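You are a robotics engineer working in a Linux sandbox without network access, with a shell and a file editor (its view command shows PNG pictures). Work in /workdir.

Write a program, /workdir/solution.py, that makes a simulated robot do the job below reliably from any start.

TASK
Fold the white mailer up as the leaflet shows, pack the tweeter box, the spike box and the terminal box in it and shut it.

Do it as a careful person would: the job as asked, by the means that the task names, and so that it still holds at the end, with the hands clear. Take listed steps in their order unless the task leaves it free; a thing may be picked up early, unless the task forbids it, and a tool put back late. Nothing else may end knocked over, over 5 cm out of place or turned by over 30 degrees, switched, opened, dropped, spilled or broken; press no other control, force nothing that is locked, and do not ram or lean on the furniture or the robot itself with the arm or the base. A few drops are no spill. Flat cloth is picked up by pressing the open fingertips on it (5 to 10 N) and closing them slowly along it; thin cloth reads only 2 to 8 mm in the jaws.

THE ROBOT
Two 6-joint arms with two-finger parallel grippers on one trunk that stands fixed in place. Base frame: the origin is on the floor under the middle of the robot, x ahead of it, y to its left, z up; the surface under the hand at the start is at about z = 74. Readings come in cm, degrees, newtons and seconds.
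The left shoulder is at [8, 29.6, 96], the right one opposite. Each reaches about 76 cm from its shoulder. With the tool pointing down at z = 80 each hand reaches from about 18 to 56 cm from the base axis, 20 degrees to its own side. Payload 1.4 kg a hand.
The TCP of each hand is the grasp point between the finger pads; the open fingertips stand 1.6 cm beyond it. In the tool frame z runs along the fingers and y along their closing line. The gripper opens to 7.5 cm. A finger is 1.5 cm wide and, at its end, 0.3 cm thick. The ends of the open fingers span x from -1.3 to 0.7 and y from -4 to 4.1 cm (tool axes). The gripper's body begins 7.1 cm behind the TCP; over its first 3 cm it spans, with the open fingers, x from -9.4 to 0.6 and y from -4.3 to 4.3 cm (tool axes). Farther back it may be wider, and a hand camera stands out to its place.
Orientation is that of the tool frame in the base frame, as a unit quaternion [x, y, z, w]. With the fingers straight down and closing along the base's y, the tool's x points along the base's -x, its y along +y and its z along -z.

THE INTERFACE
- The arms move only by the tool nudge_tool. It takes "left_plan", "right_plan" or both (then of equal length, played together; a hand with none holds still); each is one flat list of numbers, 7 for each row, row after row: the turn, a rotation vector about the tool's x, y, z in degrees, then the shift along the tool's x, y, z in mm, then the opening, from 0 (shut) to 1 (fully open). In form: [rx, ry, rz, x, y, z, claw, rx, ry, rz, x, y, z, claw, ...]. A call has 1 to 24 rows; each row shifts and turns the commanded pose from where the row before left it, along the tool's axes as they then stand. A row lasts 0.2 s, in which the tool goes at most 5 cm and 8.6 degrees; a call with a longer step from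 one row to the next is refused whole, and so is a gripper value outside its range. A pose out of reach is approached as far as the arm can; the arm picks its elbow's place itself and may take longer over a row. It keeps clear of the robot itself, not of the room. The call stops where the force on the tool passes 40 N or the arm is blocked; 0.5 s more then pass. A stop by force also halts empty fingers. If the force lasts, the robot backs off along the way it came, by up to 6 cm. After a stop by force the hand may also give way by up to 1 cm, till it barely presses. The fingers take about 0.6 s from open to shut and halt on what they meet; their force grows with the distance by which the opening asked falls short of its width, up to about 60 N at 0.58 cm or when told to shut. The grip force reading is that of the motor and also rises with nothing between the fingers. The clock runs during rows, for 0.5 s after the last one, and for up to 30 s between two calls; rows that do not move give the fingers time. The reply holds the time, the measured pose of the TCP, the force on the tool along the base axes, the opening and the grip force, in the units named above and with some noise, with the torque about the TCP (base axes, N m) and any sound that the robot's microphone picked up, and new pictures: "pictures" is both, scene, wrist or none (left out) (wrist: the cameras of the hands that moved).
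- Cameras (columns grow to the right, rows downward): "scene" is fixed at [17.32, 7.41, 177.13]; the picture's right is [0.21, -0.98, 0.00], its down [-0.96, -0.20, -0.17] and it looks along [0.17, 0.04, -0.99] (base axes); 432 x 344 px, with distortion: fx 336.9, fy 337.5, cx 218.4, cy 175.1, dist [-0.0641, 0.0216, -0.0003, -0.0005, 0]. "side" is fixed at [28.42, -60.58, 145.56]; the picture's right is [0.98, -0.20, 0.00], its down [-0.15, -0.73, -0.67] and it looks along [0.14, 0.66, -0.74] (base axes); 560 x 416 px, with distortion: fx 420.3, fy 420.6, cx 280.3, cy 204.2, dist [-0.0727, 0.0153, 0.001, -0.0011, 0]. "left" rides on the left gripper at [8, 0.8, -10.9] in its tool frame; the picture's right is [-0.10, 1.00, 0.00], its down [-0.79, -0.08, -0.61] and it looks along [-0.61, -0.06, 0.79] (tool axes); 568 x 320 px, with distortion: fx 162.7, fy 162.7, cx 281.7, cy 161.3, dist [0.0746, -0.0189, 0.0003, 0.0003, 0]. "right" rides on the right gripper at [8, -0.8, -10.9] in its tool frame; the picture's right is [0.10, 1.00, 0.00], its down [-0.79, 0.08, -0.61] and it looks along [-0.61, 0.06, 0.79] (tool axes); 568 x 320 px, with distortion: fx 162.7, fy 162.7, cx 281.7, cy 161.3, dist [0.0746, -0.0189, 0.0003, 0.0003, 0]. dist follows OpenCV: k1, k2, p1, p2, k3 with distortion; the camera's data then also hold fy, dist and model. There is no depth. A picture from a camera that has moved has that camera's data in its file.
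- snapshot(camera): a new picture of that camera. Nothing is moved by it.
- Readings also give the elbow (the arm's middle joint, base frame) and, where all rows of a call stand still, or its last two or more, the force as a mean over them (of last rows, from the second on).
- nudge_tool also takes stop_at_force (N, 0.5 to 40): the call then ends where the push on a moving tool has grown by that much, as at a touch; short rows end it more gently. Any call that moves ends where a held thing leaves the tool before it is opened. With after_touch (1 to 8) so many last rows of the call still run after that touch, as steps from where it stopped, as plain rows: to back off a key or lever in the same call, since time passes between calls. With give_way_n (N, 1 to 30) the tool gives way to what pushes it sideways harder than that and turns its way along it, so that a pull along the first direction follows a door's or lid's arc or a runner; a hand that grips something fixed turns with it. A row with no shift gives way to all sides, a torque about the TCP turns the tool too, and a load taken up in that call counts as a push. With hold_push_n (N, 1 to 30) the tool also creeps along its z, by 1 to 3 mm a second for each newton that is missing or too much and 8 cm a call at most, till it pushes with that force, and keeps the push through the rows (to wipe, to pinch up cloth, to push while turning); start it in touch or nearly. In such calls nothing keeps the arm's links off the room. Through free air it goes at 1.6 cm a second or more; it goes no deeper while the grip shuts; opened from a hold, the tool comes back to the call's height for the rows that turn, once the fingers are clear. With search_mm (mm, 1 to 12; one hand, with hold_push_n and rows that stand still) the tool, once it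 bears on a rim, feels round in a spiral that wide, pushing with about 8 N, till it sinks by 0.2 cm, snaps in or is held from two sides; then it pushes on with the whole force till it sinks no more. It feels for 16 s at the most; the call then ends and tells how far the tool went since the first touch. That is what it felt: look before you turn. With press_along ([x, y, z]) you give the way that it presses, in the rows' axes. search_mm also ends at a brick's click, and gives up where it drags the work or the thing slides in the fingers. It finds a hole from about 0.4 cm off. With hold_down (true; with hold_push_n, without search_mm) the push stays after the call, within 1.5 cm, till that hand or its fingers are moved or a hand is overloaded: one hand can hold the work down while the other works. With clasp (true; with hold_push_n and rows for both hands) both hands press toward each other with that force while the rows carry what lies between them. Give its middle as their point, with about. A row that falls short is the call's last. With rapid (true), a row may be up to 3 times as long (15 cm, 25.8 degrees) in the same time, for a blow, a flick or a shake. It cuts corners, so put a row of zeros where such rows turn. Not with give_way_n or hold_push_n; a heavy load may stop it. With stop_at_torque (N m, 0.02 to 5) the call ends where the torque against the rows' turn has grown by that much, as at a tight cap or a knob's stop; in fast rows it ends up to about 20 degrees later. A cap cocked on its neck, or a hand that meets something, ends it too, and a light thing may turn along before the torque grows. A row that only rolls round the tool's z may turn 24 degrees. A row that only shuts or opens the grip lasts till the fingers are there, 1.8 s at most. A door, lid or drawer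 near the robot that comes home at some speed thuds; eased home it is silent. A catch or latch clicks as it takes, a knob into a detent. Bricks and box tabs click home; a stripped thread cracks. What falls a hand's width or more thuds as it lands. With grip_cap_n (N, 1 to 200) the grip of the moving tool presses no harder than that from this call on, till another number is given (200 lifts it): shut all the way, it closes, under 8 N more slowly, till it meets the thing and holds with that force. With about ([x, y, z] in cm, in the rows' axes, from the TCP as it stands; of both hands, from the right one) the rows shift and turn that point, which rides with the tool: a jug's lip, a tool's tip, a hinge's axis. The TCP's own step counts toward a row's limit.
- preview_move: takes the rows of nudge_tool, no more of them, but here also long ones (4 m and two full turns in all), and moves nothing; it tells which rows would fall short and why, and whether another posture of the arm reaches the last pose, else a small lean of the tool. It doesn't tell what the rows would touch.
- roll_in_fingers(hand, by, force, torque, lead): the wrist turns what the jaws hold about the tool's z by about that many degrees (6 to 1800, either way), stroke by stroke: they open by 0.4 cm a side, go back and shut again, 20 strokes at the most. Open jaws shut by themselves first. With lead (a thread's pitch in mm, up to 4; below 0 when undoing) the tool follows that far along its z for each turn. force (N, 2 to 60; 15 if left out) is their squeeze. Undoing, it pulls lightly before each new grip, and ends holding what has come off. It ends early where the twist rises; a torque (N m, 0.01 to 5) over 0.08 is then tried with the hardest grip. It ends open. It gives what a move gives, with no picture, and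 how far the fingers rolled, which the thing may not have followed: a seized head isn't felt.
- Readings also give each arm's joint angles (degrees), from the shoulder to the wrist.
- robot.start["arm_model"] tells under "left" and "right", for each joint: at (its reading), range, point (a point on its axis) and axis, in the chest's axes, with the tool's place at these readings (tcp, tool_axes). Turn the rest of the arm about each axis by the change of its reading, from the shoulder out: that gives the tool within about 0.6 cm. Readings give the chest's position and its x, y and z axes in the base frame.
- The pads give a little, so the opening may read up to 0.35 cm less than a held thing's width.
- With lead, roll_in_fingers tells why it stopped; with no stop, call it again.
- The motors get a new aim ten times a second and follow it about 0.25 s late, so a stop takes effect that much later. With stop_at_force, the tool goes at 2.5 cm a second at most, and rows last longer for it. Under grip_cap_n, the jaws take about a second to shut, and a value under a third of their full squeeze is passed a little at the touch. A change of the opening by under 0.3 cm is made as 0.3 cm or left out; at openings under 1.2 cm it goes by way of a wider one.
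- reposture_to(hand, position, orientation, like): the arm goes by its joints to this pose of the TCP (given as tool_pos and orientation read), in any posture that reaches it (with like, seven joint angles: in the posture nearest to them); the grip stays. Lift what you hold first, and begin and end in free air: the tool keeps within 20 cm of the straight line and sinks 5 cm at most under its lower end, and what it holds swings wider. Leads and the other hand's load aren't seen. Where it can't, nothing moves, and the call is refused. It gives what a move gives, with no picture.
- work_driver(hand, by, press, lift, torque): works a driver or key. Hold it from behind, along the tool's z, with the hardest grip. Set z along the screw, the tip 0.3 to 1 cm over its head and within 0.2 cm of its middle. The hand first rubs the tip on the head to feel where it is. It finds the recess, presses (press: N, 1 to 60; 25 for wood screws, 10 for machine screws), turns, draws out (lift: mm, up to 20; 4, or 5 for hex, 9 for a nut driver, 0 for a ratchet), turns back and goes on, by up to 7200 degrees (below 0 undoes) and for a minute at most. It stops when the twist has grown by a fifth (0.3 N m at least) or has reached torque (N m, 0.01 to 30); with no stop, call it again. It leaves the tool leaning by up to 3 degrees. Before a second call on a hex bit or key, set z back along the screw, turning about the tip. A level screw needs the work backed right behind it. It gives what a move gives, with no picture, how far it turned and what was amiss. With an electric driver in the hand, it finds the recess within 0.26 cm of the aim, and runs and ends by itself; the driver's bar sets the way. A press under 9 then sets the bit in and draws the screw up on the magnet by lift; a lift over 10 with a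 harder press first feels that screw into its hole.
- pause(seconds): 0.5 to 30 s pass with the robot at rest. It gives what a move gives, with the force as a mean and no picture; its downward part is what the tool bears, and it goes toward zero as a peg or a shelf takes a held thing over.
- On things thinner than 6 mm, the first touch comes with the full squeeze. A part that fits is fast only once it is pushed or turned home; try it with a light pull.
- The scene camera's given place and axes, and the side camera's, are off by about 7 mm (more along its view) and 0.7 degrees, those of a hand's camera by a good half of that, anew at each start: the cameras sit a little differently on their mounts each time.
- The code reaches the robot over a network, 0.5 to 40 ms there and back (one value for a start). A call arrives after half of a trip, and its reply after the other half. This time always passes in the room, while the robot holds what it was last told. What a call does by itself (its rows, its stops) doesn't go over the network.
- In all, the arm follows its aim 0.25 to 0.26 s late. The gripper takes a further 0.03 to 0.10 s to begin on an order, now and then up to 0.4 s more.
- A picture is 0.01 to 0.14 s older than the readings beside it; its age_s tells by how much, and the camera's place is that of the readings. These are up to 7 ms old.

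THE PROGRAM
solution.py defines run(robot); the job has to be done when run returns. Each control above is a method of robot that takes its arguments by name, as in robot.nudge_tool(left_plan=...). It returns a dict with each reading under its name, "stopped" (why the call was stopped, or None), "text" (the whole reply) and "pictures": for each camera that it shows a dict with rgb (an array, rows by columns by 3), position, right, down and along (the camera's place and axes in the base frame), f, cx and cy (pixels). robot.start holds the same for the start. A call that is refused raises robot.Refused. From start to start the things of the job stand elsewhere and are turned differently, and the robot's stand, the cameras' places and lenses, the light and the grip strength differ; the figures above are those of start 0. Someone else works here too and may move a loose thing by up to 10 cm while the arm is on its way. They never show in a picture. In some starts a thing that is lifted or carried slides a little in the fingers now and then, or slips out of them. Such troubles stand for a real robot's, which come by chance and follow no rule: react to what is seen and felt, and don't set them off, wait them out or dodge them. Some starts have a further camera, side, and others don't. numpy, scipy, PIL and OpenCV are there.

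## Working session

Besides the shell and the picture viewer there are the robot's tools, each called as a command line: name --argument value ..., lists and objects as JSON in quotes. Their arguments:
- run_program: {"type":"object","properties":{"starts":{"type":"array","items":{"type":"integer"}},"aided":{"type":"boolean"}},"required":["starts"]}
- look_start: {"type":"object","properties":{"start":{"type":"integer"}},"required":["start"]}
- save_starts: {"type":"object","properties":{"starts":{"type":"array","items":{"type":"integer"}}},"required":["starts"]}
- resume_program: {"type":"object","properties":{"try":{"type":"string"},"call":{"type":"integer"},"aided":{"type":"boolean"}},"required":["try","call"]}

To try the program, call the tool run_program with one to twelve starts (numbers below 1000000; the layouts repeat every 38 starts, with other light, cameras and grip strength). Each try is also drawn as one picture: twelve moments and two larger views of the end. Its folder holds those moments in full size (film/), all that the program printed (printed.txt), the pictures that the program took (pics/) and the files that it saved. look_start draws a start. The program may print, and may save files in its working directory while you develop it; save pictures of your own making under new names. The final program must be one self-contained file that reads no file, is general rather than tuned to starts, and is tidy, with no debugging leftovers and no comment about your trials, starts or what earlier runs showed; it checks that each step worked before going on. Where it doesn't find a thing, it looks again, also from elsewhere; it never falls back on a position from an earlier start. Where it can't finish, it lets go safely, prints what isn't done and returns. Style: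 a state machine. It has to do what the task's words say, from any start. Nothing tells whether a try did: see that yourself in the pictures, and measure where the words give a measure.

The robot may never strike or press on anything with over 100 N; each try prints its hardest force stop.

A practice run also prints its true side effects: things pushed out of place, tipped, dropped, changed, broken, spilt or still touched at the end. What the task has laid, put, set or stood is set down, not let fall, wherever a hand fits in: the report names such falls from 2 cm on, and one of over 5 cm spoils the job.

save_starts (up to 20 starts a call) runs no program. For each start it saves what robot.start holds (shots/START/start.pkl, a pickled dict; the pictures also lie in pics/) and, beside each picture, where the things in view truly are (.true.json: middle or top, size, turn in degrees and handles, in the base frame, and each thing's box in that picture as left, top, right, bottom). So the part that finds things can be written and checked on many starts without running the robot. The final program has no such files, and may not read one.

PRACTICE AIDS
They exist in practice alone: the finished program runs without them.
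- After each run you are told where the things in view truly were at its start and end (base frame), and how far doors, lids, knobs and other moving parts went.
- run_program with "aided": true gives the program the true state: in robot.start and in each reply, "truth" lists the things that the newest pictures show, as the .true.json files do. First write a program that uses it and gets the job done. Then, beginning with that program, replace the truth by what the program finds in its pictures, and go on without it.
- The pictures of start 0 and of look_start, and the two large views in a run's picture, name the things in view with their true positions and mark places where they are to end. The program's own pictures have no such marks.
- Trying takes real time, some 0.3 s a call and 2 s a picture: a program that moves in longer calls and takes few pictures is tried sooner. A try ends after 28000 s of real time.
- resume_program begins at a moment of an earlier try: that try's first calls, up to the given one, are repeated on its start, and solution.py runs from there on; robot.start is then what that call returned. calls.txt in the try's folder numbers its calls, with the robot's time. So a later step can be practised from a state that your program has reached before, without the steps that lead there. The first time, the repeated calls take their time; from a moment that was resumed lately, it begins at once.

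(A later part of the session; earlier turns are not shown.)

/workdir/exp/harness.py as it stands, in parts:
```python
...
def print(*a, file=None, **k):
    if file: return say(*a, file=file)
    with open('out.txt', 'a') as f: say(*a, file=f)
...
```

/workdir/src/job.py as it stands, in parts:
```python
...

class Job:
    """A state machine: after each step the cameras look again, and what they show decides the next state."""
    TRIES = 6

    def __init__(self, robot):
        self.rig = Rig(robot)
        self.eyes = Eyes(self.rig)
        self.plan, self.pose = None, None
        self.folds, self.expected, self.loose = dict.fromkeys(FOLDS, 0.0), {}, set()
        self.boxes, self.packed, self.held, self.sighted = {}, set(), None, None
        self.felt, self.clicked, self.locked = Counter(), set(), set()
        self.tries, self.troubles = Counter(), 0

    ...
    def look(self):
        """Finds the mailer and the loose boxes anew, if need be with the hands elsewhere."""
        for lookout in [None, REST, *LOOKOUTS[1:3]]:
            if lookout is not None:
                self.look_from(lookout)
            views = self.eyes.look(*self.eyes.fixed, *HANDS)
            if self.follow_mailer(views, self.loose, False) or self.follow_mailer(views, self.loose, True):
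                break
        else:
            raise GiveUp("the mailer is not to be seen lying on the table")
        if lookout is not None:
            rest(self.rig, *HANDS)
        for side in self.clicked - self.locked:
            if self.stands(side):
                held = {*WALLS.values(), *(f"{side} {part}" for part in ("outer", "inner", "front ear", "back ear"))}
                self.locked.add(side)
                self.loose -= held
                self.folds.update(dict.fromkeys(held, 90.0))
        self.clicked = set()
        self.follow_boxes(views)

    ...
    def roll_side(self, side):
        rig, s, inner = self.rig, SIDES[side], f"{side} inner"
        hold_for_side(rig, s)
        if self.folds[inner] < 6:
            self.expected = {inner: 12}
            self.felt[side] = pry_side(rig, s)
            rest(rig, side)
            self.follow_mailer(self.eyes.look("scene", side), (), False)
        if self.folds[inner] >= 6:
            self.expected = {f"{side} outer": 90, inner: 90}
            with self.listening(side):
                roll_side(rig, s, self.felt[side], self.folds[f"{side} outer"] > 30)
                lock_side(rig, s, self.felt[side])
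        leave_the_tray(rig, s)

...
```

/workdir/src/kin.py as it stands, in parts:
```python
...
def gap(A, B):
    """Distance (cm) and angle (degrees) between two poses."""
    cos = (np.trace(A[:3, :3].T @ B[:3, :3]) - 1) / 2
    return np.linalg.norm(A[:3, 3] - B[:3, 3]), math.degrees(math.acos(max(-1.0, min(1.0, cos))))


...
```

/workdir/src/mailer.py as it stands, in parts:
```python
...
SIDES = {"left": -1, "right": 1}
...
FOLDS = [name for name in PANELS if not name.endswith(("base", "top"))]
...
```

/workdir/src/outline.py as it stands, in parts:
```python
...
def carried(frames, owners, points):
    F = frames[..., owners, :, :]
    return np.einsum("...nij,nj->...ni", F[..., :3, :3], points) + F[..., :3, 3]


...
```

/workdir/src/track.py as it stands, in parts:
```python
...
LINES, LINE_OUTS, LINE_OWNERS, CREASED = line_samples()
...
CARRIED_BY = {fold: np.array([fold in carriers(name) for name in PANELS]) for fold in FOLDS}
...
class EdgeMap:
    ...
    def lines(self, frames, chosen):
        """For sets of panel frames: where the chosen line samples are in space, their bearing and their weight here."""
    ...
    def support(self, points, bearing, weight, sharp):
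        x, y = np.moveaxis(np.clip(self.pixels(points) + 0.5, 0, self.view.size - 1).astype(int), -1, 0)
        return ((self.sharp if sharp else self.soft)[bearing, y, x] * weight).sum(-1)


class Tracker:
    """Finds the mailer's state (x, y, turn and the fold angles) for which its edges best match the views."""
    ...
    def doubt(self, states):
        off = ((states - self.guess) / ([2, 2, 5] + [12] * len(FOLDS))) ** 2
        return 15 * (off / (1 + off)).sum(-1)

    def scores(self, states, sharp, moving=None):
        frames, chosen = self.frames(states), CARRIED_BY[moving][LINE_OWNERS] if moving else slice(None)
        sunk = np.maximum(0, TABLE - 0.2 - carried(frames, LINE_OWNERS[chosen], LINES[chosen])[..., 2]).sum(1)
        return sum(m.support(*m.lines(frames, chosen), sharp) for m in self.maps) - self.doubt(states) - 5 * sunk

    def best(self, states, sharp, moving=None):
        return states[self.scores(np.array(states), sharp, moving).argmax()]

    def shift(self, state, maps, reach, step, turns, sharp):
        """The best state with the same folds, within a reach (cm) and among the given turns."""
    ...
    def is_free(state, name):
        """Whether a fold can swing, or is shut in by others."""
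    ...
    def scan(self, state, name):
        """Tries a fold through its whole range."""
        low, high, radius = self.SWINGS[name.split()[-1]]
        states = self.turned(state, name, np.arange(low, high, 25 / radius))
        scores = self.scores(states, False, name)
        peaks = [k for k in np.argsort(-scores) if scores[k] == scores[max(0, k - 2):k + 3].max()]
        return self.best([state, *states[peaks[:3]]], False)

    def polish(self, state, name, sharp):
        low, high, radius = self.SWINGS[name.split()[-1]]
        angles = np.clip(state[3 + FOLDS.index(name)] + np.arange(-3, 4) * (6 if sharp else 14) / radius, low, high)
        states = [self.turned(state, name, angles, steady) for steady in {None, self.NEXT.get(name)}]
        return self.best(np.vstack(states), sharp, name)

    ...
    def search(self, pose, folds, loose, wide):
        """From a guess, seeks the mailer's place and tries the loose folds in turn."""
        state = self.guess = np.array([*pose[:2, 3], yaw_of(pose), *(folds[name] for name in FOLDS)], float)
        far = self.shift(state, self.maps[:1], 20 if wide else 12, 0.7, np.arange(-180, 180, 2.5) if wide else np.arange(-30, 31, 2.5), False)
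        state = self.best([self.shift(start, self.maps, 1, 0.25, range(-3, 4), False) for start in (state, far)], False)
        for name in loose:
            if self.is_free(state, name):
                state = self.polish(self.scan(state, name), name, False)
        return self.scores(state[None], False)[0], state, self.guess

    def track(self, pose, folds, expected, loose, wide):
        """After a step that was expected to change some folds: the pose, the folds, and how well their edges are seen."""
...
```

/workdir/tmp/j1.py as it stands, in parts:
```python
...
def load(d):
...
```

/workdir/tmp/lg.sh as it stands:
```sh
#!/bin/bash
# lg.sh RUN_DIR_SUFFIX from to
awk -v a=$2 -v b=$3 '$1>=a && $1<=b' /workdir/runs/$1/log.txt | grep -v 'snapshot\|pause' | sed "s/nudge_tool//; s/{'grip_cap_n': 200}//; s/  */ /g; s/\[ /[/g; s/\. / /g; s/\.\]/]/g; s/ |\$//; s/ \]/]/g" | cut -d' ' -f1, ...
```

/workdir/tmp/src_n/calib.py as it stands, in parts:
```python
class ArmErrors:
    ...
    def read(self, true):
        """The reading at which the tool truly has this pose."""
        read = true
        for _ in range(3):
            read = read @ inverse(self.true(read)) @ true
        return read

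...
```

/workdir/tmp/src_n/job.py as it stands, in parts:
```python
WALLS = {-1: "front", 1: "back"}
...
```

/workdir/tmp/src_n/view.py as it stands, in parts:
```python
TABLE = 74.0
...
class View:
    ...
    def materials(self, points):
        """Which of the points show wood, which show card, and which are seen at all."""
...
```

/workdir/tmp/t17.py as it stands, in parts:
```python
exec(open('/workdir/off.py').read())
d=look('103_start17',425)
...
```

```bash
cd /workdir; python3 - <<'E'
s=open('src/job.py').read()
s=s.replace('''                held = {*WALLS.values(), *(f"{side} {part}" for part in ("outer", "inner", "front ear", "back ear"))}
                self.locked.add(side)
                self.loose -= held
                self.folds.update(dict.fromkeys(held, 90.0))
''','''                self.locked.add(side)
                self.loose -= set(squared_by(side))
                self.folds.update(squared_by(side))
''')
s=s.replace('''            self.expected = {f"{side} outer": 90, inner: 90}
''','''            self.expected = squared_by(side)
''')
s=s.replace('''class Job:''','''def squared_by(side):
    """The folds that a locked side wall holds square."""
    return dict.fromkeys([*(f"{side} {part}" for part in ("outer", "inner", "front ear", "back ear")), *WALLS.values()], 90.0)


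class Job:''')
open('src/job.py','w').write(s)
E
cat > tmp/t18.py <<'E'
exec(open('/workdir/off.py').read())
import multiprocessing as mp
def one(f):
    d=pickle.load(open(f,'rb'))
    side=[s for s in SIDES if s+' outer' in d['expected']]
    if not side: return None
    side=side[0]; d=look(f)
    T=Tracker([v for v in d['views'] if v.camera!='side'])
    ex=squared_by(side); order=[*ex, *(n for n in FOLDS if n in d['loose'])]
    out=[]
    for g in ({**d['folds'],**ex}, d['folds']):
        sc,st,gu=T.search(d['pose'],g,order,False); out+=[round(sc),round(st[3+FOLDS.index(side+' outer')])]
    t=d['true'].get(side+' outer',-1); got=out[1] if out[0]>=out[2] else out[3]
    return '%s %s true %.0f got %d margin %d %s %s'%(f[5:],side[0],t,got,abs(out[0]-out[2]) if abs(out[1]-out[3])>9 else 999,out,'WRONG' if abs(got-t)>9 else '')
fs=sorted(glob.glob('runs/098_*/look_*.pkl')+glob.glob('runs/103_*/look_*.pkl'))
with mp.Pool(2) as p:
    for r in p.imap(one,fs):
        if r and ' margin 999' not in r or r and 'WRONG' in r: print(r,flush=True)
E
time python3 tmp/t18.py
```

```text
098_start1/look_310.pkl r true 90 got 89 margin 5 [1091, 89, 1086, 26] 
098_start16/look_390.pkl r true 90 got 23 margin 41 [1188, 91, 1229, 23] WRONG
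098_start21/look_585.pkl r true 90 got 88 margin 36 [1140, 88, 1104, 22] 
098_start27/look_355.pkl r true 90 got 91 margin 16 [1078, 91, 1062, 24] 
098_start27/look_392.pkl l true 90 got 90 margin 8 [903, 90, 895, 31] 
098_start30/look_335.pkl r true 90 got 89 margin 29 [1033, 89, 1004, 24] 
098_start33/look_353.pkl r true 90 got 89 margin 70 [1127, 89, 1057, 19] 
098_start33/look_394.pkl l true 90 got 89 margin 37 [941, 89, 904, 25] 
098_start4/look_474.pkl l true 90 got 89 margin 35 [922, 89, 887, 25] 
098_start5/look_419.pkl r true 90 got 89 margin 15 [1223, 89, 1208, 20] 
098_start5/look_457.pkl l true 90 got 89 margin 23 [992, 89, 969, 26] 
098_start7/look_375.pkl r true 90 got 90 margin 24 [1162, 90, 1138, 25] 
098_start9/look_433.pkl r true 90 got 88 margin 55 [1134, 88, 1079, 22] 
098_start9/look_468.pkl l true 90 got 88 margin 31 [910, 88, 879, 26] 
103_start0/look_422.pkl l true 90 got 90 margin 7 [913, 90, 906, 26] 
103_start10/look_349.pkl r true 90 got 89 margin 37 [1057, 89, 1020, 20] 
103_start10/look_387.pkl l true 90 got 89 margin 12 [882, 89, 870, 27] 
103_start11/look_387.pkl r true 90 got 91 margin 24 [1163, 91, 1139, 22] 
103_start11/look_426.pkl l true 90 got 89 margin 53 [954, 89, 901, 24] 
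103_start13/look_350.pkl r true 90 got 88 margin 23 [1095, 88, 1072, 19] 
103_start13/look_391.pkl l true 90 got 88 margin 51 [935, 88, 884, 25] 
103_start14/look_363.pkl r true 90 got 24 margin 12 [1175, 91, 1187, 24] WRONG
103_start15/look_433.pkl r true 90 got 91 margin 37 [1065, 91, 1028, 23] 
103_start15/look_468.pkl l true 90 got 86 margin 81 [927, 86, 846, 25] 
103_start17/look_425.pkl r true 90 got 21 margin 4 [1030, 91, 1034, 21] WRONG
103_start17/look_539.pkl l true 90 got 90 margin 18 [877, 90, 859, 25] 
103_start2/look_380.pkl r true 90 got 89 margin 18 [1018, 89, 1000, 25] 
103_start21/look_488.pkl r true 90 got 90 margin 31 [1109, 90, 1078, 22] 
103_start21/look_526.pkl l true 90 got 88 margin 59 [929, 88, 870, 31] 
103_start3/look_358.pkl r true 90 got 91 margin 21 [1130, 91, 1109, 56] 
103_start6/look_360.pkl r true 90 got 91 margin 27 [1063, 91, 1036, 24] 
103_start6/look_395.pkl l true 90 got 88 margin 68 [881, 88, 813, 24] 
103_start8/look_409.pkl r true 90 got 90 margin 19 [1193, 90, 1174, 25] 
real	2m15.146s
user	4m19.472s
sys	0m2.876s
```

```bash
cd /workdir; cat src/view.py src/mailer.py; sed -n 1,142p src/outline.py
```

```text
TABLE = 74.0
ROBOT_PLATE = np.array([[-12.0, -47.0, 83.5], [17.0, 47.0, 89.5]])


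def grid(xs, ys, z):
    return np.stack(np.meshgrid(xs, ys, [z], indexing="ij"), -1)[:, :, 0].astype(float)


def level(x, y, yaw):
    return frame(turn(Z, yaw), [x, y, TABLE])


def yaw_of(T):
    return math.degrees(math.atan2(T[1, 0], T[0, 0]))


def crosses_block(eye, points, block):
    """Whether the lines from the eye to the points pass through a block (its lowest and highest corner)."""
    ray = points - eye
    t = (np.asarray(block)[:, None] - eye) / np.where(np.abs(ray) < 1e-9, 1e-9, ray)
    return np.maximum(t.min(0).max(-1), 0.0) < np.minimum(t.max(0).min(-1), 1.0)


def gripper_blocks(opening):
    inner, wide = opening / 2 - 0.2, max(4.8, opening / 2 + 3.1)
    fingers = [[(back, s * inner, z0), (0.7, s * (inner + thick), z1)]
               for s in (-1, 1) for back, thick, z0, z1 in ((-2.2, 1.3, 0.3, 1.9), (-4.0, 2.2, -1.3, 0.3), (-8.5, 3.1, -6, -1.3))]
    return fingers + [[(-9.4, -wide, -9.2), (0.9, wide, -4.6)], [(-7.6, -3.4, -17), (-1.0, 3.4, -9)]]


class View:
    """A picture, the camera's pose, and the parts of the robot that stand in its way."""

    def __init__(self, picture):
        self.focal = np.array([picture["f"], picture.get("fy", picture["f"])], float)
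        self.centre = np.array([picture["cx"], picture["cy"]], float)
        self.lens = np.array(picture.get("dist", np.zeros(5)), float)
        axes = np.array([picture["right"], picture["down"], picture["along"]], float).T
        self.given = self.pose = frame(Rot.from_matrix(axes).as_matrix(), picture["position"])
        self.rgb = np.asarray(picture["rgb"], np.float32) + 4
        self.size = np.array(self.rgb.shape[1::-1])
        self.blocks, self.spheres = [(np.eye(4), ROBOT_PLATE)], []
        self.wood = np.array([0.37, 0.03])

    def project(self, points, pose=None):
        pose = self.pose if pose is None else pose
        p = (points - pose[:3, 3]) @ pose[:3, :3]
        x, y = (p[..., k] / np.maximum(p[..., 2], 0.5) for k in (0, 1))
        k1, k2, p1, p2, k3 = self.lens
        r = np.minimum(x * x + y * y, 4.2)
        scale = 1 + r * (k1 + r * (k2 + r * k3))
        return np.stack([x * scale + 2 * p1 * x * y + p2 * (r + 2 * x * x),
                         y * scale + 2 * p2 * x * y + p1 * (r + 2 * y * y)], -1) * self.focal + self.centre

    def sees(self, points):
        """Which points lie in the picture and are not hidden by the robot."""
        shape, points, eye = points.shape[:-1], points.reshape(-1, 3), self.pose[:3, 3]
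        pixels, ray = self.project(points), points - eye
        seen = (ray @ self.pose[:3, 2] > 1) & (pixels > 1).all(1) & (pixels < self.size - 2).all(1)
        for T, block in self.blocks:
            seen &= ~crosses_block(apply(inverse(T), eye), apply(inverse(T), points), block)
        for centres, radii in self.spheres:
            v, length = centres - eye, np.linalg.norm(ray, axis=1, keepdims=True)
            along = ray @ v.T / length
            seen &= ~(((v * v).sum(1) - along ** 2 < radii ** 2) & (along > 0) & (along < length)).any(1)
        return seen.reshape(shape)

    def looks_down_on(self, points):
        ray = self.pose[:3, 3] - points
        return ray[..., 2] > 0.3 * np.linalg.norm(ray, axis=-1)

    def sample(self, pixels, image=None):
        image = self.rgb if image is None else image
        flat = pixels.reshape(-1, pixels.shape[-2], 2).astype(np.float32)
        values = cv2.remap(image, flat, None, cv2.INTER_LINEAR, borderMode=cv2.BORDER_REPLICATE)
        return values.reshape(pixels.shape[:-1] + image.shape[2:])

    def tint(self, rgb):
        """How much redder and how much greener than the table's wood colours are."""
        r, g, b = np.moveaxis(np.log(rgb), -1, 0)
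        return r - b - self.wood[0], 2 * g - r - b - self.wood[1]

    def unlike_wood(self, rgb):
        red, green = self.tint(rgb)
        return np.clip((np.hypot(red, 0.7 * green) - 0.06) / 0.2, 0, 1)

    def balance(self):
        """Takes the colour of the wood, as this camera shows it, from the picture."""
        points = grid(np.arange(34, 59, 1.0), np.arange(-40, 56, 1.0), TABLE)
        rgb = self.sample(self.project(points))[self.sees(points)]
        red, green = self.tint(rgb[(rgb.max(1) > 60) & (rgb.max(1) < 255)])
        near = (np.abs(red) < 0.18) & (np.abs(green) < 0.12)
        if near.sum() > 100:
            near &= red > np.percentile(red[near], 80) - 0.08
            self.wood = self.wood + [np.median(red[near]), np.median(green[near])]

    def materials(self, points):
        """Which of the points show wood, which show card, and which are seen at all."""
        rgb, seen = self.sample(self.project(points)), self.sees(points) & self.looks_down_on(points)
        red, green = self.tint(rgb)
        light = rgb.max(-1)
        glare = light > 257
        wood = seen & (light > 45) & (red > np.where(glare, -0.22, -0.12)) & (red < 0.22) & (np.abs(green) < np.where(glare, 0.25, 0.11))
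        card = seen & (light > 95) & ~wood & (red < -0.17) & (red > -0.55) & (np.abs(green) < 0.14)
        return np.array([wood, card, seen], np.float32)


CARD = 0.3
SIDES = {"left": -1, "right": 1}
WALLS = {-1: "front", 1: "back"}


def blank_panels():
    """The flat blank, in cm about the middle of its base, y toward the lid: parent, hinge point, way out, outline."""
    def across(half, y0, y1):
        return [(-half, y0), (half, y0), (half, y1), (-half, y1)]

    tuck = [(8.7, 24.66), (8.7, 29.0), (8.45, 30.05), (7.5, 31.03), (6.4, 31.3)]
    panels = {
        "base": (None, None, None, across(10.33, -5.9, 5.9)),
        "front": ("base", (0, -5.9), -Y, across(9.99, -13.15, -5.9)),
        "back": ("base", (0, 5.9), Y, across(9.99, 5.9, 13.22)),
        "lid": ("back", (0, 13.22), Y, across(9.22, 13.22, 24.66)),
        "tuck": ("lid", (0, 24.66), Y, tuck + [(-x, y) for x, y in tuck[::-1]]),
    }
    ear = [(9.99, 6.15), (15.35, 6.15), (15.35, 11.35), (12.8, 12.8), (9.99, 12.95)]
    right = {
        "front ear": ("front", (9.99, -9.6), [(x, -y) for x, y in ear[::-1]]),
        "back ear": ("back", (9.99, 9.6), ear),
        "outer": ("base", (10.33, 0), [(10.33, -6.02), (17.63, -6.02), (17.63, 6.02), (10.33, 6.02)]),
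        "top": ("outer", (17.63, 0), [(17.63, -6.02), (18.31, -5.6), (18.31, 5.6), (17.63, 6.02)]),
        "inner": ("top", (18.31, 0), [(18.31, -5.6), (25.3, -5.3), (25.3, 5.3), (18.31, 5.6)]),
        "wing": ("lid", (9.22, 18.8), [(9.22, 13.5), (10.9, 13.96), (12.2, 14.6), (13.55, 15.8), (15.5, 18.3),
                                      (15.5, 21.7), (9.22, 23.95)]),
    }
    for side, s in SIDES.items():
        for name, (parent, (px, py), outline) in right.items():
            parent = f"{side} {parent}" if parent in right else parent
            panels[f"{side} {name}"] = (parent, (s * px, py), s * X, [(s * x, y) for x, y in outline[::s]])
    return panels


PANELS = blank_panels()
FOLDS = [name for name in PANELS if not name.endswith(("base", "top"))]
OUTLINES = {name: np.array([(x, y, CARD / 2) for x, y in panel[3]]) for name, panel in PANELS.items()}
CORNERS = np.vstack(list(OUTLINES.values()))
HINGES = {name: [hinge((*point, CARD / 2), np.cross(out, Z), angle) - np.eye(4) for angle in (90, 180)]
          for name, (parent, point, out, _) in PANELS.items() if parent}


def panel_frames(folds):
    """For fold angles (degrees, 0 flat; numbers or arrays), the motion that takes each panel from the flat blank to its place.

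    The narrow top of a side wall is taken to be bent as far as its inner part."""
    frames = {"base": np.eye(4)}
    for name, (quarter, half) in HINGES.items():
        angle = np.radians(folds.get(name.replace("top", "inner"), 0.0))[..., None, None]
        frames[name] = frames[PANELS[name][0]] @ (np.eye(4) + np.sin(angle) * (quarter - half / 2) + (1 - np.cos(angle)) * half / 2)
    return frames


def depth_inside(outline, points):
    """How far points lie inside a convex outline (below 0 outside)."""
    a = outline[:, :2]
    edge = np.roll(a, -1, 0) - a
    inward = np.c_[-edge[:, 1], edge[:, 0]] / np.linalg.norm(edge, axis=1)[:, None]
    return (np.asarray(points)[..., :2] @ inward.T - (a * inward).sum(1)).min(-1)


def edge_samples(step=0.6):
    """Points along the panels' edges, the way out of the panel at each, and the panel's number."""
    points, outs, owners = [], [], []
    for number, outline in enumerate(OUTLINES.values()):
        for a, b in zip(outline, np.roll(outline, -1, 0)):
            n = int(np.linalg.norm(b - a) / step)
            for p in np.linspace(a, b, n + 1)[1:-1]:
                notch, tab = p[1] < -13 and abs(p[0]) < 1.4, abs(p[0]) > 25.2 and 1.8 < abs(p[1]) < 4.5
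                if not notch and not tab:
                    points.append(p)
                    outs.append(np.cross(unit(b - a), Z))
                    owners.append(number)
    return np.array(points), np.array(outs), np.array(owners)


EDGES, EDGE_OUTS, EDGE_OWNERS = edge_samples()


def placed(pose, folds):
    return np.array([pose @ F for F in panel_frames(folds).values()])


def carried(frames, owners, points):
    F = frames[..., owners, :, :]
    return np.einsum("...nij,nj->...ni", F[..., :3, :3], points) + F[..., :3, 3]


def card_on_sight(frames, eye, points, owners=None):
    """Along the line from the eye through each point: how far before it (cm) lies the first panel, other than its own."""
    first = np.full(len(points), -np.inf)
    for number, (F, outline) in enumerate(zip(frames, OUTLINES.values())):
        e, p = apply(inverse(F), eye), apply(inverse(F), points)
        ray = p - e
        t = (math.copysign(CARD / 2, e[2]) + CARD / 2 - e[2]) / np.where(np.abs(ray[:, 2]) < 1e-9, 1e-9, ray[:, 2])
        hit = (t > 0) & (depth_inside(outline, e + t[:, None] * ray) > -0.1) & (owners != number)
        first = np.where(hit, np.maximum(first, (1 - t) * np.linalg.norm(ray, axis=1)), first)
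    return first


def silhouette(view, frames):
    """The edges of the card that this view sees against other things: their panels, points on these, and ways out."""
    eye = view.pose[:3, 3]
    centres = carried(frames, EDGE_OWNERS, EDGES)
    sight = (eye - centres) / np.linalg.norm(eye - centres, axis=1)[:, None]
    facing = (sight * frames[EDGE_OWNERS, :3, 2]).sum(1)
    local = EDGES + np.outer(np.sign(facing), Z) * CARD / 2
    points = carried(frames, EDGE_OWNERS, local)
    out = carried(frames, EDGE_OWNERS, local + EDGE_OUTS) - points
    along = np.cross(out, frames[EDGE_OWNERS, :3, 2])
    across = np.cross(along, sight)
    across *= (np.sign((across * out).sum(1)) / (np.linalg.norm(across, axis=1) + 1e-9))[:, None]
    free = np.isinf(card_on_sight(frames, eye, points + 0.6 * across, EDGE_OWNERS))
    backed = np.isfinite(card_on_sight(frames, eye, points - 0.5 * across))
    keep = free & backed & view.sees(points)
    return EDGE_OWNERS[keep], local[keep], along[keep], across[keep]


def find_edges(view, points, along, across, reach):
    """Seeks the step from card to wood up to `reach` pixels from each point; gives where, across which line, and which."""
    pixels = view.project(points)
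    tangent = view.project(points + 0.1 * along) - pixels
    normals = np.c_[tangent[:, 1], -tangent[:, 0]] / (np.linalg.norm(tangent, axis=1)[:, None] + 1e-9)
    normals *= np.sign((normals * (view.project(points + 0.1 * across) - pixels)).sum(1))[:, None]
    steps = np.arange(-reach - 3, reach + 3.1, 0.5)
    rgb = view.sample(pixels[:, None] + normals[:, None] * steps[:, None])
    red, blue = view.tint(rgb)[0], rgb[..., 2]
    fits = (red[:, 12:] - red[:, :-12] > 0.11) & (red[:, :-12] < -0.13) & (rgb[:, 12:, 0] > 0.45 * rgb[:, :-12, 0])
    strength = (blue[:, 4:-8] - blue[:, 8:-4]) * fits
    best = strength.argmax(1)[:, None]
    peak = np.take_along_axis(strength, best, 1)
    weight = np.clip(strength - 0.5 * peak, 0, None) * (np.abs(np.arange(strength.shape[1]) - best) <= 3)
    offset = (weight * steps[6:-6]).sum(1) / (weight.sum(1) + 1e-9)
    return pixels + normals * offset[:, None], normals, peak[:, 0] > 10


def fit_to_edges(views, model, spread, reaches):
    """Finds the numbers x for which model(x), the panels' frames and the views' poses, matches the pictures.

    Gives x, the information about it, and the share of the expected outline that was found in its place."""
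    x, spread = np.zeros(len(spread)), np.asarray(spread, float)
    for reach in reaches:
        frames, poses = model(x)
        matches, expected = [], 0
        for view, pose in zip(views, poses):
            view.pose = pose
            owners, local, along, across = silhouette(view, frames)
            expected += len(owners)
            if len(owners):
                targets, normals, found = find_edges(view, carried(frames, owners, local), along, across, reach)
                matches.append((owners[found], local[found], targets[found], normals[found]))
            else:
                matches.append((owners, local, np.zeros((0, 2)), np.zeros((0, 2))))
        scale = max(0.5, reach / 8)

        def misfit(x):
            frames, poses = model(x)
            return np.concatenate([((view.project(carried(frames, owners, local), pose) - targets) * normals).sum(1) / scale
                                   for view, pose, (owners, local, targets, normals) in zip(views, poses, matches)] + [x / spread / 3])

        result = least_squares(misfit, x, loss="cauchy", x_scale=spread, max_nfev=12)
        x = result.x
    for view, pose in zip(views, model(x)[1]):
        view.pose = pose
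    return x, result.jac.T @ result.jac, (np.abs(result.fun[:-len(x)]) * scale < 1.2).sum() / max(expected, 1)


def blank_template(yaw, size=41):
    """The flat blank from above, in cells of 1 cm: above 0 on the card and below 0 in a band round it."""
    cells = np.arange(-size, size + 1.0)
    points = grid(cells, cells, 0) @ turn(Z, yaw)
    inside = (np.max([depth_inside(outline, points) for outline in OUTLINES.values()], 0) > -0.2).astype(np.uint8)
    band = cv2.dilate(inside, np.ones((9, 9), np.uint8)) - inside
    return (inside - 1.5 * band).astype(np.float32)


def search_blank(views, xs, ys, yaws):
    """The pose, among the given whole centimetres and turns, at which the flat blank best matches the views."""
    points = grid(np.arange(xs[0] - 41, xs[1] + 42), np.arange(ys[0] - 41, ys[1] + 42), TABLE + CARD)
    wood, card, _ = np.sum([view.materials(points) for view in views], 0)
    evidence = np.clip(card - wood, -1, 1)
    scores = np.array([cv2.matchTemplate(evidence, blank_template(yaw), cv2.TM_CCORR) for yaw in yaws])
    k, i, j = np.unravel_index(scores.argmax(), scores.shape)
    return level(xs[0] + i, ys[0] + j, yaws[k])


def fit_camera(view, blank, reaches, spread=(0.05, 2.0)):
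    """Sets a view's pose from the outline of the flat blank; gives the information about it and the share found."""
    start, frames = view.pose, placed(blank, {})
    return fit_to_edges([view], lambda x: (frames, [start @ twist(x)]), np.repeat(spread, 3), reaches)[1:]


def fit_mailer(views, pose, folds, free, reaches):
    """Refines the mailer's place on the table and the folds named in `free` (with how far each may be off)."""
    poses = [view.pose for view in views]

    def state(x):
        return pose @ frame(turn(Z, x[2]), [x[0], x[1], 0]), {**folds, **{name: folds.get(name, 0) + a for name, a in zip(free, x[3:])}}

    x, _, share = fit_to_edges(views, lambda x: (placed(*state(x)), poses), [1.5, 1.5, 4.0, *free.values()], reaches)
    return (*state(x), share)
```

```bash
cd /workdir; cp src/track.py tmp/track_old.py; python3 - <<'E'
s=open('src/track.py').read()
old=s[s.index("    def scores(self"):s.index("    def best(self")]
new='''    def scores(self, states, sharp, moving=None):
        """Edges speak for a state; card that would lie below the table, or where wood is seen from above, against it."""
        frames, chosen = self.frames(states), CARRIED_BY[moving][LINE_OWNERS] if moving else slice(None)
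        owners = LINE_OWNERS[chosen]
        sunk = np.maximum(0, TABLE - 0.2 - carried(frames, owners, LINES[chosen])[..., 2])
        bare = self.maps[0].view.materials(carried(frames, owners, (LINES - LINE_OUTS)[chosen]))[0] * frames[:, owners, 2, 2] ** 2
        return sum(m.support(*m.lines(frames, chosen), sharp) for m in self.maps) - self.doubt(states) - (5 * sunk + 1.5 * bare).sum(1)

'''
open('src/track.py','w').write(s.replace(old,new))
E
time python3 tmp/t18.py
```

```text
098_start1/look_310.pkl r true 90 got 89 margin 64 [1090, 89, 1026, 57] 
098_start16/look_390.pkl r true 90 got 91 margin 6 [1180, 91, 1174, 58] 
098_start27/look_355.pkl r true 90 got 91 margin 56 [1078, 91, 1022, 57] 
098_start27/look_392.pkl l true 90 got 90 margin 72 [898, 90, 826, 58] 
098_start33/look_353.pkl r true 90 got 89 margin 133 [1125, 89, 992, 57] 
103_start0/look_422.pkl l true 90 got 90 margin 77 [903, 90, 826, 58] 
103_start13/look_350.pkl r true 90 got 91 margin 62 [1083, 91, 1021, 58] 
103_start14/look_363.pkl r true 90 got 91 margin 25 [1173, 91, 1148, 58] 
103_start2/look_380.pkl r true 90 got 89 margin 64 [1017, 89, 953, 58] 
103_start3/look_358.pkl r true 90 got 91 margin 64 [1127, 91, 1063, 56] 
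103_start8/look_409.pkl r true 90 got 90 margin 59 [1191, 90, 1132, 60] 
real	2m18.517s
user	4m25.750s
sys	0m2.760s
```

```bash
cd /workdir; cat > tmp/t17.py <<'E'
exec(open('/workdir/off.py').read())
for run,n,side in (('098_start16',390,'right'),('103_start14',363,'right'),('103_start2',423,'left'),('098_start1',310,'right')):
  d=look(run,n)
  T=Tracker([v for v in d['views'] if v.camera!='side'])
  ex=squared_by(side); order=[*ex, *(n for n in FOLDS if n in d['loose'])]
  print(run,n,{k[:1]+k.split()[-1][:3]:round(v) for k,v in d['true'].items()})
  for g in ({**d['folds'],**ex}, d['folds']):
    sc,st,gu=T.search(d['pose'],g,order,False); print('  ',round(sc), st[:3], st[3:].round())
    for w in ('front','back','lid'): st=T.polish(st,w,False)
    print('    polished',T.scores(st[None],False), st[3:].round())
print(FOLDS)
E
ls runs/103_start2/look_4*; python3 tmp/t17.py
```

```text
runs/103_start2/look_423.pkl
runs/103_start2/look_449.pkl
runs/103_start2/look_479.pkl
098_start16 390 {'linn': 0, 'lwin': 0, 'rwin': 0, 'rtop': 81, 'ltop': 0, 'rear': 90, 'lear': 87, 'rout': 90, 'lout': 0, 'rinn': 90}
   1180 [ 40.15  -0.05 -88.8 ] [ 90.  90. -22.   0.  89.  88.   0.   0.   0.  90.  90.  91.   0.   0.]
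    polished [1218.48] [ 88.  91. -24.   1.  89.  88.   0.   0.   0.  90.  90.  91.   0.   0.]
   1174 [ 39.9   -0.05 -89.8 ] [ 89.  89. -21.  -0.  89.  88.   0.   0.   0.  87.  90.  58.  10.   0.]
    polished [1173.51] [ 89.  89. -21.  -0.  89.  88.   0.   0.   0.  87.  90.  58.  10.   0.]
103_start14 363 {'linn': 0, 'lwin': 0, 'rwin': 0, 'rtop': 80, 'ltop': 0, 'lear': 86, 'rear': 90, 'rout': 90, 'lout': 0, 'rinn': 90}
   1173 [ 39.75  -0.05 -88.8 ] [ 90.  90. -23.  -1.  88.  86.   0.   0.   0.  90.  90.  91.  93.   0.]
    polished [1219.32] [ 88.  89. -22.  -1.  88.  86.   0.   0.   0.  90.  90.  91.  93.   0.]
   1148 [ 39.75  -0.05 -88.8 ] [ 87.  89. -22.  -1.  88.  86.   0.   0.   0.  90.  93.  58.  11.   0.]
    polished [1148.23] [ 87.  89. -22.  -1.  88.  86.   0.   0.   0.  90.  93.  58.  11.   0.]
103_start2 423 {'ltop': 38, 'rwin': 0, 'linn': 55, 'lwin': 0, 'rtop': 87, 'lout': 52, 'rear': 90, 'rout': 90, 'lear': 86, 'rinn': 90}
   910 [ 39.85  -0.3  -90.  ] [ 90.  90. -22.   2.  90.  90.  49.  56.   0.  90.  90.  90.  90.   0.]
    polished [911.91] [ 90.  89. -22.   2.  90.  90.  49.  56.   0.  90.  90.  90.  90.   0.]
   881 [ 39.85  -0.25 -90.  ] [ 90.  90. -22.   2.  93.  92.  54.  55.   0.  90.  90.  90.  90.   0.]
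    polished [882.68] [ 90.  89. -22.   2.  93.  92.  54.  55.   0.  90.  90.  90.  90.   0.]
098_start1 310 {'linn': 0, 'lwin': 0, 'rwin': 0, 'rtop': 80, 'ltop': 0, 'lear': 89, 'rear': 90, 'rout': 90, 'lout': 0, 'rinn': 90}
   1090 [ 39.7    0.05 -90.  ] [ 90.  90. -22.   0.  85.  90.   0.   0.   0.  90.  90.  89.  93.   0.]
    polished [1128.06] [ 88.  90. -22.   0.  85.  90.   0.   0.   0.  90.  90.  89.  93.   0.]
   1026 [ 39.7    0.05 -89.  ] [ 87.  90. -21.   0.  87.  90.   0.   0.   0.  90.  94.  57.  11.   0.]
    polished [1026.12] [ 87.  90. -21.   0.  87.  90.   0.   0.   0.  90.  94.  57.  11.   0.]
['front', 'back', 'lid', 'tuck', 'left front ear', 'left back ear', 'left outer', 'left inner', 'left wing', 'right front ear', 'right back ear', 'right outer', 'right inner', 'right wing']
```

```bash
cd /workdir; python3 - <<'E'
s=open('src/track.py').read()
s=s.replace('''            if self.is_free(state, name):
                state = self.polish(self.scan(state, name), name, False)
''','''            state = self.polish(self.scan(state, name) if self.is_free(state, name) else state, name, False)
''')
open('src/track.py','w').write(s)
E
cat > tmp/t19.py <<'E'
exec(open('/workdir/off.py').read())
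import multiprocessing as mp
def one(f):
    d=look(f)
    if d['M'] is None or not (d['loose'] or d['expected']): return None
    ex=d['expected']
    side=[s for s in SIDES if s+' outer' in ex]
    if side: ex=squared_by(side[0])
    t0=time.time()
    pose,folds,q=Tracker([v for v in d['views'] if v.camera!='side']).track(d['pose'],d['folds'],ex,d['loose'],False)
    o=''.join(' %s %.0f/%.0f'%(n,folds[n],d['true'][n]) for n in set(d['loose'])|set(ex) if n in d['true'] and abs(folds[n]-d['true'][n])>(9 if n!='lid' or folds[n]<60 else 3) and not (n.endswith('inner') and abs(d['true'][n])<1))
    g=gap(pose,d['M'])
    if g[0]>.5 or g[1]>1.5: o+=' pose %.1f %.1f'%g
    if q<.17: o+=' q %.2f'%q
    return '%s %s%s'%(f[5:],d['state'],o) if o else ''
fs=sorted(sum((glob.glob('runs/%s_*/look_*.pkl'%r) for r in sys.argv[1:]),[])); n=0
with mp.Pool(2) as p:
    for r in p.imap(one,fs):
        n+=r is not None
        if r: print(r,flush=True)
print(n,'looks')
E
time python3 tmp/t19.py 098 103
```

```text
098_start1/look_348.pkl roll_side left back ear 101/90 left front ear 79/90
098_start12/look_264.pkl turn_ears left back ear -25/-36
098_start21/look_831.pkl bend_tuck pose 0.1 2.5
098_start27/look_392.pkl roll_side left back ear 101/90
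098_start30/look_269.pkl turn_ears left back ear -26/-36
098_start30/look_370.pkl roll_side left front ear 76/90
098_start33/look_353.pkl roll_side right inner 0/90
098_start33/look_394.pkl roll_side left back ear 107/90
098_start5/look_457.pkl roll_side left back ear 104/90
098_start9/look_433.pkl roll_side right front ear 79/90
103_start0/look_289.pkl slide right back ear -30/-39
103_start10/look_349.pkl roll_side right inner 1/90
103_start10/look_387.pkl roll_side left back ear 76/90
103_start11/look_426.pkl roll_side left front ear 76/90
Still running in the background as job /tmp/bash_jobs.1000/09f3117d1420 (pid 15726).
```

```bash
cat /tmp/bash_jobs.1000/09f3117d1420/stdout | tail -n +15; cd /workdir; cat src/plan.py src/table.py src/goods.py; tmp/lg.sh runs/103_start8 170 186
```

```text
103_start14/look_403.pkl roll_side left back ear 79/90 left front ear 79/90
103_start15/look_365.pkl turn_ears left back ear -28/-38
103_start17/look_479.pkl press_side right front ear 78/90
103_start2/look_449.pkl roll_side left back ear 79/90 left front ear 79/90
103_start21/look_422.pkl turn_ears left back ear -26/-36
103_start3/look_291.pkl turn_ears left back ear -26/-37
103_start3/look_397.pkl roll_side left back ear 79/90
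103_start6/look_269.pkl slide right back ear -29/-39
103_start6/look_395.pkl roll_side left back ear 101/90
103_start8/look_315.pkl slide right back ear -29/-40
103_start8/look_409.pkl roll_side right front ear 79/90
103_start8/look_444.pkl roll_side left back ear 107/90 left front ear 76/90
431 looks


def rectangle(half, y0, y1):
    return np.array([(-half, y0, 0), (half, y0, 0), (half, y1, 0), (-half, y1, 0)], float)


def between(poses, count=8):
    return [blend(A, B, k / count) for A, B in zip(poses, poses[1:]) for k in range(count)] + poses[-1:]


class Plan:
    """Where the mailer lies for each stage: across the robot for its long walls, then facing it for all the rest."""
    STAGES = ("turning", "walls", "sliding", "sides", "packing")

    def __init__(self, table):
        self.table = table
        self.across = max((level(x, -3, 0) for x in np.arange(np.clip(table.front + 10.5, 36, 42), 42.5)),
                          key=lambda pose: self.room(pose) - 0.1 * abs(pose[0, 3] - 40))
        self.facing = level(np.clip(table.front + 10, 40, 41.5), np.clip(table.right + 35.5, 0, 1.5), -90)

    def room(self, pose):
        """How far, up to 3 cm, the flat blank keeps from what stands round it."""
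        return min(value_at(self.table.room, apply(pose, EDGES)).min(), 3)

    def drags(self, pose):
        """The poses by way of which the flat blank is turned across, clear of what stands round it."""
        straight = between([pose, self.across], max(6, round(gap(pose, self.across)[1] / 7.5)))
        shifts = [max(np.arange(-12, 12.5), key=lambda x: self.room(shifted(T, x=x)) - 0.1 * abs(x)) for T in straight[1:-1]]
        shifts = np.r_[0, np.convolve(shifts, [0.25, 0.5, 0.25], "same"), 0]
        return [shifted(T, x=x) for T, x in zip(straight, shifts)]

    def needs(self, stage, pose):
        """The cells of the table that card and hands pass low over: in this stage, and from this stage on."""
        k = self.STAGES.index(stage)
        across, facing = pose if k in (1, 2) else self.across, pose if k > 2 else self.facing
        cells = [blank_cells(between(self.drags(pose), 2)) if k == 0 else None,
                 blank_cells([across]) | cells_under([apply(across, rectangle(6, -22.5, 38.5))]),
                 cells_under(apply(T, r) for T in between([across, facing], 12) for r in (rectangle(25.3, -6, 6), rectangle(15.4, -8, 8))),
                 cells_under(apply(facing, r) for r in (rectangle(26.5, -14.5, 14.5), rectangle(37.5, -3.5, 6.7))),
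                 cells_under([apply(facing, rectangle(17, -14, 20))])]
        return cells[k], np.any(cells[k:], 0)


HOOKS = [(np.array([s * x, y, 0.0]), unit([-s, slant, 0])) for s in (-1, 1)
         for x, y, slant in ((15.9, -6.6, 1), (15.9, 6.6, -1), (12.2, 13.7, -0.13), (9.4, 24.9, -1))]


def squeezing(bench, poses):
    """For each hand, a way and forces by which two fingertips in opposed corners take the flat blank far along the poses."""
    def apart(pair):
        return pair[0][1, 3] > pair[1][1, 3] and bench.rig.arms_gap(*pair) > 2.2

    def hooked(hand, seat, way_in):
        seats = [apply(T, seat) for T in poses]
        return max((bench.following(hand, [apply(poses[0], seat - run_up * way_in), *seats]) for run_up in (3.2, 1.8)), key=len)

    ways = {(hand, k): hooked(hand, *hook) for hand in HANDS for k, hook in enumerate(HOOKS)}
    best, choice = 2, None
    for i, j in np.ndindex(len(HOOKS), len(HOOKS)):
        line = HOOKS[j][0] - HOOKS[i][0]
        if np.linalg.norm(line) < 18 or (opposed := min(unit(line) @ HOOKS[i][1], -unit(line) @ HOOKS[j][1])) < 0.7:
            continue
        count = len(list(takewhile(apart, zip(ways["left", i], ways["right", j]))))
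        if count + opposed - 1 > best:
            best, choice = count + opposed - 1, (count, {"left": (i, unit(line)), "right": (j, -unit(line))})
    if not choice:
        raise Trouble("the hands cannot reach round the blank")
    count, hooks = choice
    return {hand: (ways[hand, k][:count], [0 * Z] + [T[:3, :3] @ (2.5 * line + HOOKS[k][1]) for T in poses])
            for hand, (k, line) in hooks.items()}


def headings(way):
    """The directions in which the fingers' end arrives at the poses of a way; shorter where it hardly moves."""
    tips = np.array([apply(T, [0, 0, TIP]) for T in way])
    steps = np.diff(tips, axis=0, prepend=tips[:1])
    return steps / np.maximum(np.linalg.norm(steps, axis=1, keepdims=True), 1)


def sliding_aim(rig, hand, T, force, heading):
    aim = shifted(rig.pushing(hand, T, force + 2.5 * heading - 4 * Z), *0.15 * force - 0.3 * Z)
    return blend(T, aim, min(1, 6.5 / gap(T, aim)[0]))


def slide_fingers(rig, ways):
    """Sets shut fingers on the table and slides them along their ways, each pushing sideways with its forces."""
    rig.travel({hand: [shifted(way[0], z=8), shifted(way[0], z=3.5)] for hand, (way, _) in ways.items()}, 0)
    aims = {hand: [sliding_aim(rig, hand, *place) for place in zip(way, forces, headings(way))] for hand, (way, forces) in ways.items()}
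    rig.move({hand: way[:2] for hand, way in aims.items()}, step=1)
    longest = max(gap(A, B)[0] for way in aims.values() for A, B in zip(way[1:], way[2:]))
    rig.move({hand: between(way[1:], math.ceil(longest / 1.3)) for hand, way in aims.items()}, step=4.5)
    misses = np.array([(apply(way[-1], [0, 0, TIP]) - rig.tip(hand)) * [1, 1, 0] for hand, (way, _) in ways.items()])
    if len(ways) > 1:
        line = unit(rig.tip("left") - rig.tip("right"))
        misses -= np.outer((misses - misses.mean(0)) @ line, line)
    rig.move({hand: shifted(rig.aim(hand), *np.clip(miss, -3, 3)) for hand, miss in zip(ways, misses)}, step=1)
    loose = {hand: shifted(rig.pose(hand), *-0.3 * forces[len(way) - 1]) for hand, (way, forces) in ways.items()}
    rig.move({hand: [T, shifted(T, z=7)] for hand, T in loose.items()}, step=2)
    rest(rig, *ways)


CELLS = grid(np.arange(0, 96.0), np.arange(-75, 86.0), TABLE)
COLUMN = 8.5


def cells_under(outlines):
    """Marks the cells of the table that any of the outlines covers."""
    mask = np.zeros(CELLS.shape[:2], np.uint8)
    for outline in outlines:
        cv2.fillPoly(mask, [np.round((outline - CELLS[0, 0])[:, 1::-1] * 16).astype(np.int32)], 1, shift=4)
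    return mask > 0


def blank_cells(poses):
    return cells_under(apply(pose, outline) for pose in poses for outline in OUTLINES.values())


def distance_from(mask):
    """For each cell, how far off the nearest marked one is; below 0 inside the marks."""
    outside, inside = (cv2.distanceTransform(m.astype(np.uint8), cv2.DIST_L2, 5) for m in (~mask, mask))
    return np.clip(np.where(mask, 0.5 - inside, outside - 0.5), -99, 99)


def value_at(field, points):
    i, j = (np.clip(np.round(points[..., k] - CELLS[0, 0, k]).astype(int), 0, field.shape[k] - 1) for k in (0, 1))
    return field[i, j]


def run_round(good, start):
    """First and last index of the unbroken run of true values about an index."""
    bad = np.flatnonzero(~np.r_[False, good, False]) - 1
    return bad[bad < start].max() + 1, bad[bad > start].min() - 1


class Table:
    """The wooden top: its edges, and what stands on it or beside it and must be left alone."""

    def __init__(self, views, blank):
        wood, _, seen = np.sum([view.materials(CELLS) for view in views], 0)
        self.known = (seen > 0) & (distance_from(blank_cells([blank])) > 1.5)
        self.bare = self.known & (wood > 0.45 * seen)
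        x, y = CELLS[:, 0, 0], CELLS[0, :, 1]
        middle = (y > -36) & (y < 56)
        rows = self.bare[:, middle].sum(1) >= np.maximum(0.55 * self.known[:, middle].sum(1), 5)
        self.front = x[run_round(rows, np.searchsorted(x, 50))[0]] - 0.5
        middle = (x > self.front + 2) & (x < 62)
        columns = self.bare[middle].sum(0) >= 0.4 * self.known[middle].sum(0)
        self.right, self.left = y[list(run_round(columns, np.searchsorted(y, 0)))] + [-0.5, 0.5]
        self.inside = np.minimum(CELLS[..., 0] - self.front, np.minimum(CELLS[..., 1] - self.right, self.left - CELLS[..., 1]))
        other = cv2.morphologyEx((self.known & ~self.bare & (self.inside > 2)).astype(np.uint8), cv2.MORPH_OPEN, np.ones((3, 3), np.uint8))
        _, labels, sizes, _ = cv2.connectedComponentsWithStats(other)
        self.standing = (other > 0) & (sizes[labels, cv2.CC_STAT_AREA] > 200) | (CELLS[..., 1] > self.left + 1)
        self.room = distance_from(self.standing | (np.hypot(CELLS[..., 0], CELLS[..., 1]) < COLUMN))


GOODS = {"spike box": (7.5, 4.0, 1.6), "terminal box": (7.0, 4.5, 1.6), "tweeter box": (5.6, 5.6, 1.8)}


def footprint(name, margin=0.0):
    a, b = np.array(GOODS[name][:2]) / 2 + margin
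    return np.array([(-a, -b, 0), (a, -b, 0), (a, b, 0), (-a, b, 0)])


def box_colour(view, rgb, name):
    """How far colours are those of a box: red for the spikes, green for the terminals, blue for the tweeter."""
    red, green = view.tint(rgb + 8)
    amount = {"spike box": np.minimum(red - 0.05, -1.5 * green - 0.1), "terminal box": np.minimum(green - 0.12, -red),
              "tweeter box": np.minimum(-red - 0.48, -red - 0.3 - green)}[name]
    return np.clip(amount / 0.3, 0, 1) * (rgb.max(-1) > 25)


def box_match(view, ink, name, poses, height, offsets):
    """For poses (x, y, yaw), how well a box's outline parts its colour from what lies round it."""
    corners, tall = footprint(name), GOODS[name][2]
    rim = np.linspace(corners, np.roll(corners, -1, 0), 8)[1:-1].reshape(-1, 3) @ [1, 1j, 0]
    outs = np.tile([-1j, 1, 1j, -1], 6)
    spin = np.exp(1j * np.radians(poses[:, 2:]))
    rim, outs = rim * spin + poses[:, :1] + 1j * poses[:, 1:2], outs * spin
    facing = ((complex(*view.pose[:2, 3]) - rim) * outs.conj()).real > 0
    z = np.where(facing, height, height + tall)

    def ink_at(offset):
        p = rim + offset * outs
        return view.sample(view.project(np.stack([p.real, p.imag, z], -1)), ink)

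    return np.mean([(ink_at(-offset) - ink_at(offset)).mean(1) for offset in offsets], 0)


def in_sight(view, frames, points):
    """Which points a view shows from above, past the robot and the mailer."""
    seen = view.sees(points) & view.looks_down_on(points)
    seen[seen] = card_on_sight(frames, view.pose[:3, 3], points[seen]) < 0
    return seen


def spot_box(views, frames, name, points, allowed=True):
    """Over a grid of places on the level where a box would lie: where its colour is seen most, and how much of it."""
    raised = points + Z * GOODS[name][2] / 2
    seen = np.array([in_sight(view, frames, raised) for view in views])
    colour = np.array([box_colour(view, view.sample(view.project(raised)), name) for view in views])
    votes = cv2.GaussianBlur((colour * seen).sum(0) / np.maximum(seen.sum(0), 1) * allowed, (0, 0), 2.5 / math.dist(*points[:2, 0]))
    return raised.reshape(-1, 3)[votes.argmax()], votes.max()


def find_box(views, frames, name, points, allowed=True):
    """Seeks a box over a grid of places on the level where it would lie; gives its pose, or None."""
    height, (centre, amount) = points[0, 0, 2], spot_box(views, frames, name, points, allowed)
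    if amount < 0.015:
        return None
    around = centre + grid([-3, 0, 3], [-3, 0, 3], 0)
    worth = [in_sight(view, frames, around).mean() ** 2 * view.focal[0] / np.linalg.norm(view.pose[:3, 3] - centre) for view in views]
    chosen = [(views[k], worth[k]) for k in np.argsort(worth)[::-1][:4] if worth[k] > 0.3 * max(worth)]
    if not chosen:
        return None
    inks = [(0.5 * box_colour(view, view.rgb, name) + 0.5 * view.unlike_wood(view.rgb)).astype(np.float32) for view, _ in chosen]
    best, score = np.array([*centre[:2], 0.0]), 0.0
    for shift, swing, counts, offsets in ((3, 85, (13, 18), (0.3, 0.7)), (0.6, 9, (9, 9), (0.15, 0.3)), (0.15, 2, (5, 7), (0.15, 0.3))):
        steps = np.linspace(-shift, shift, counts[0])
        poses = best + np.stack(np.meshgrid(steps, steps, np.linspace(-swing, swing, counts[1])), -1).reshape(-1, 3)
        scores = sum(w * box_match(view, ink, name, poses, height, offsets) for (view, w), ink in zip(chosen, inks))
        best, score = poses[scores.argmax()], scores.max() / sum(w for _, w in chosen)
    return shifted(level(*best), z=height - TABLE) if score > 0.2 else Noneawk: fatal: cannot open file `/workdir/runs/runs/103_start8/log.txt' for reading: No such file or directory
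```

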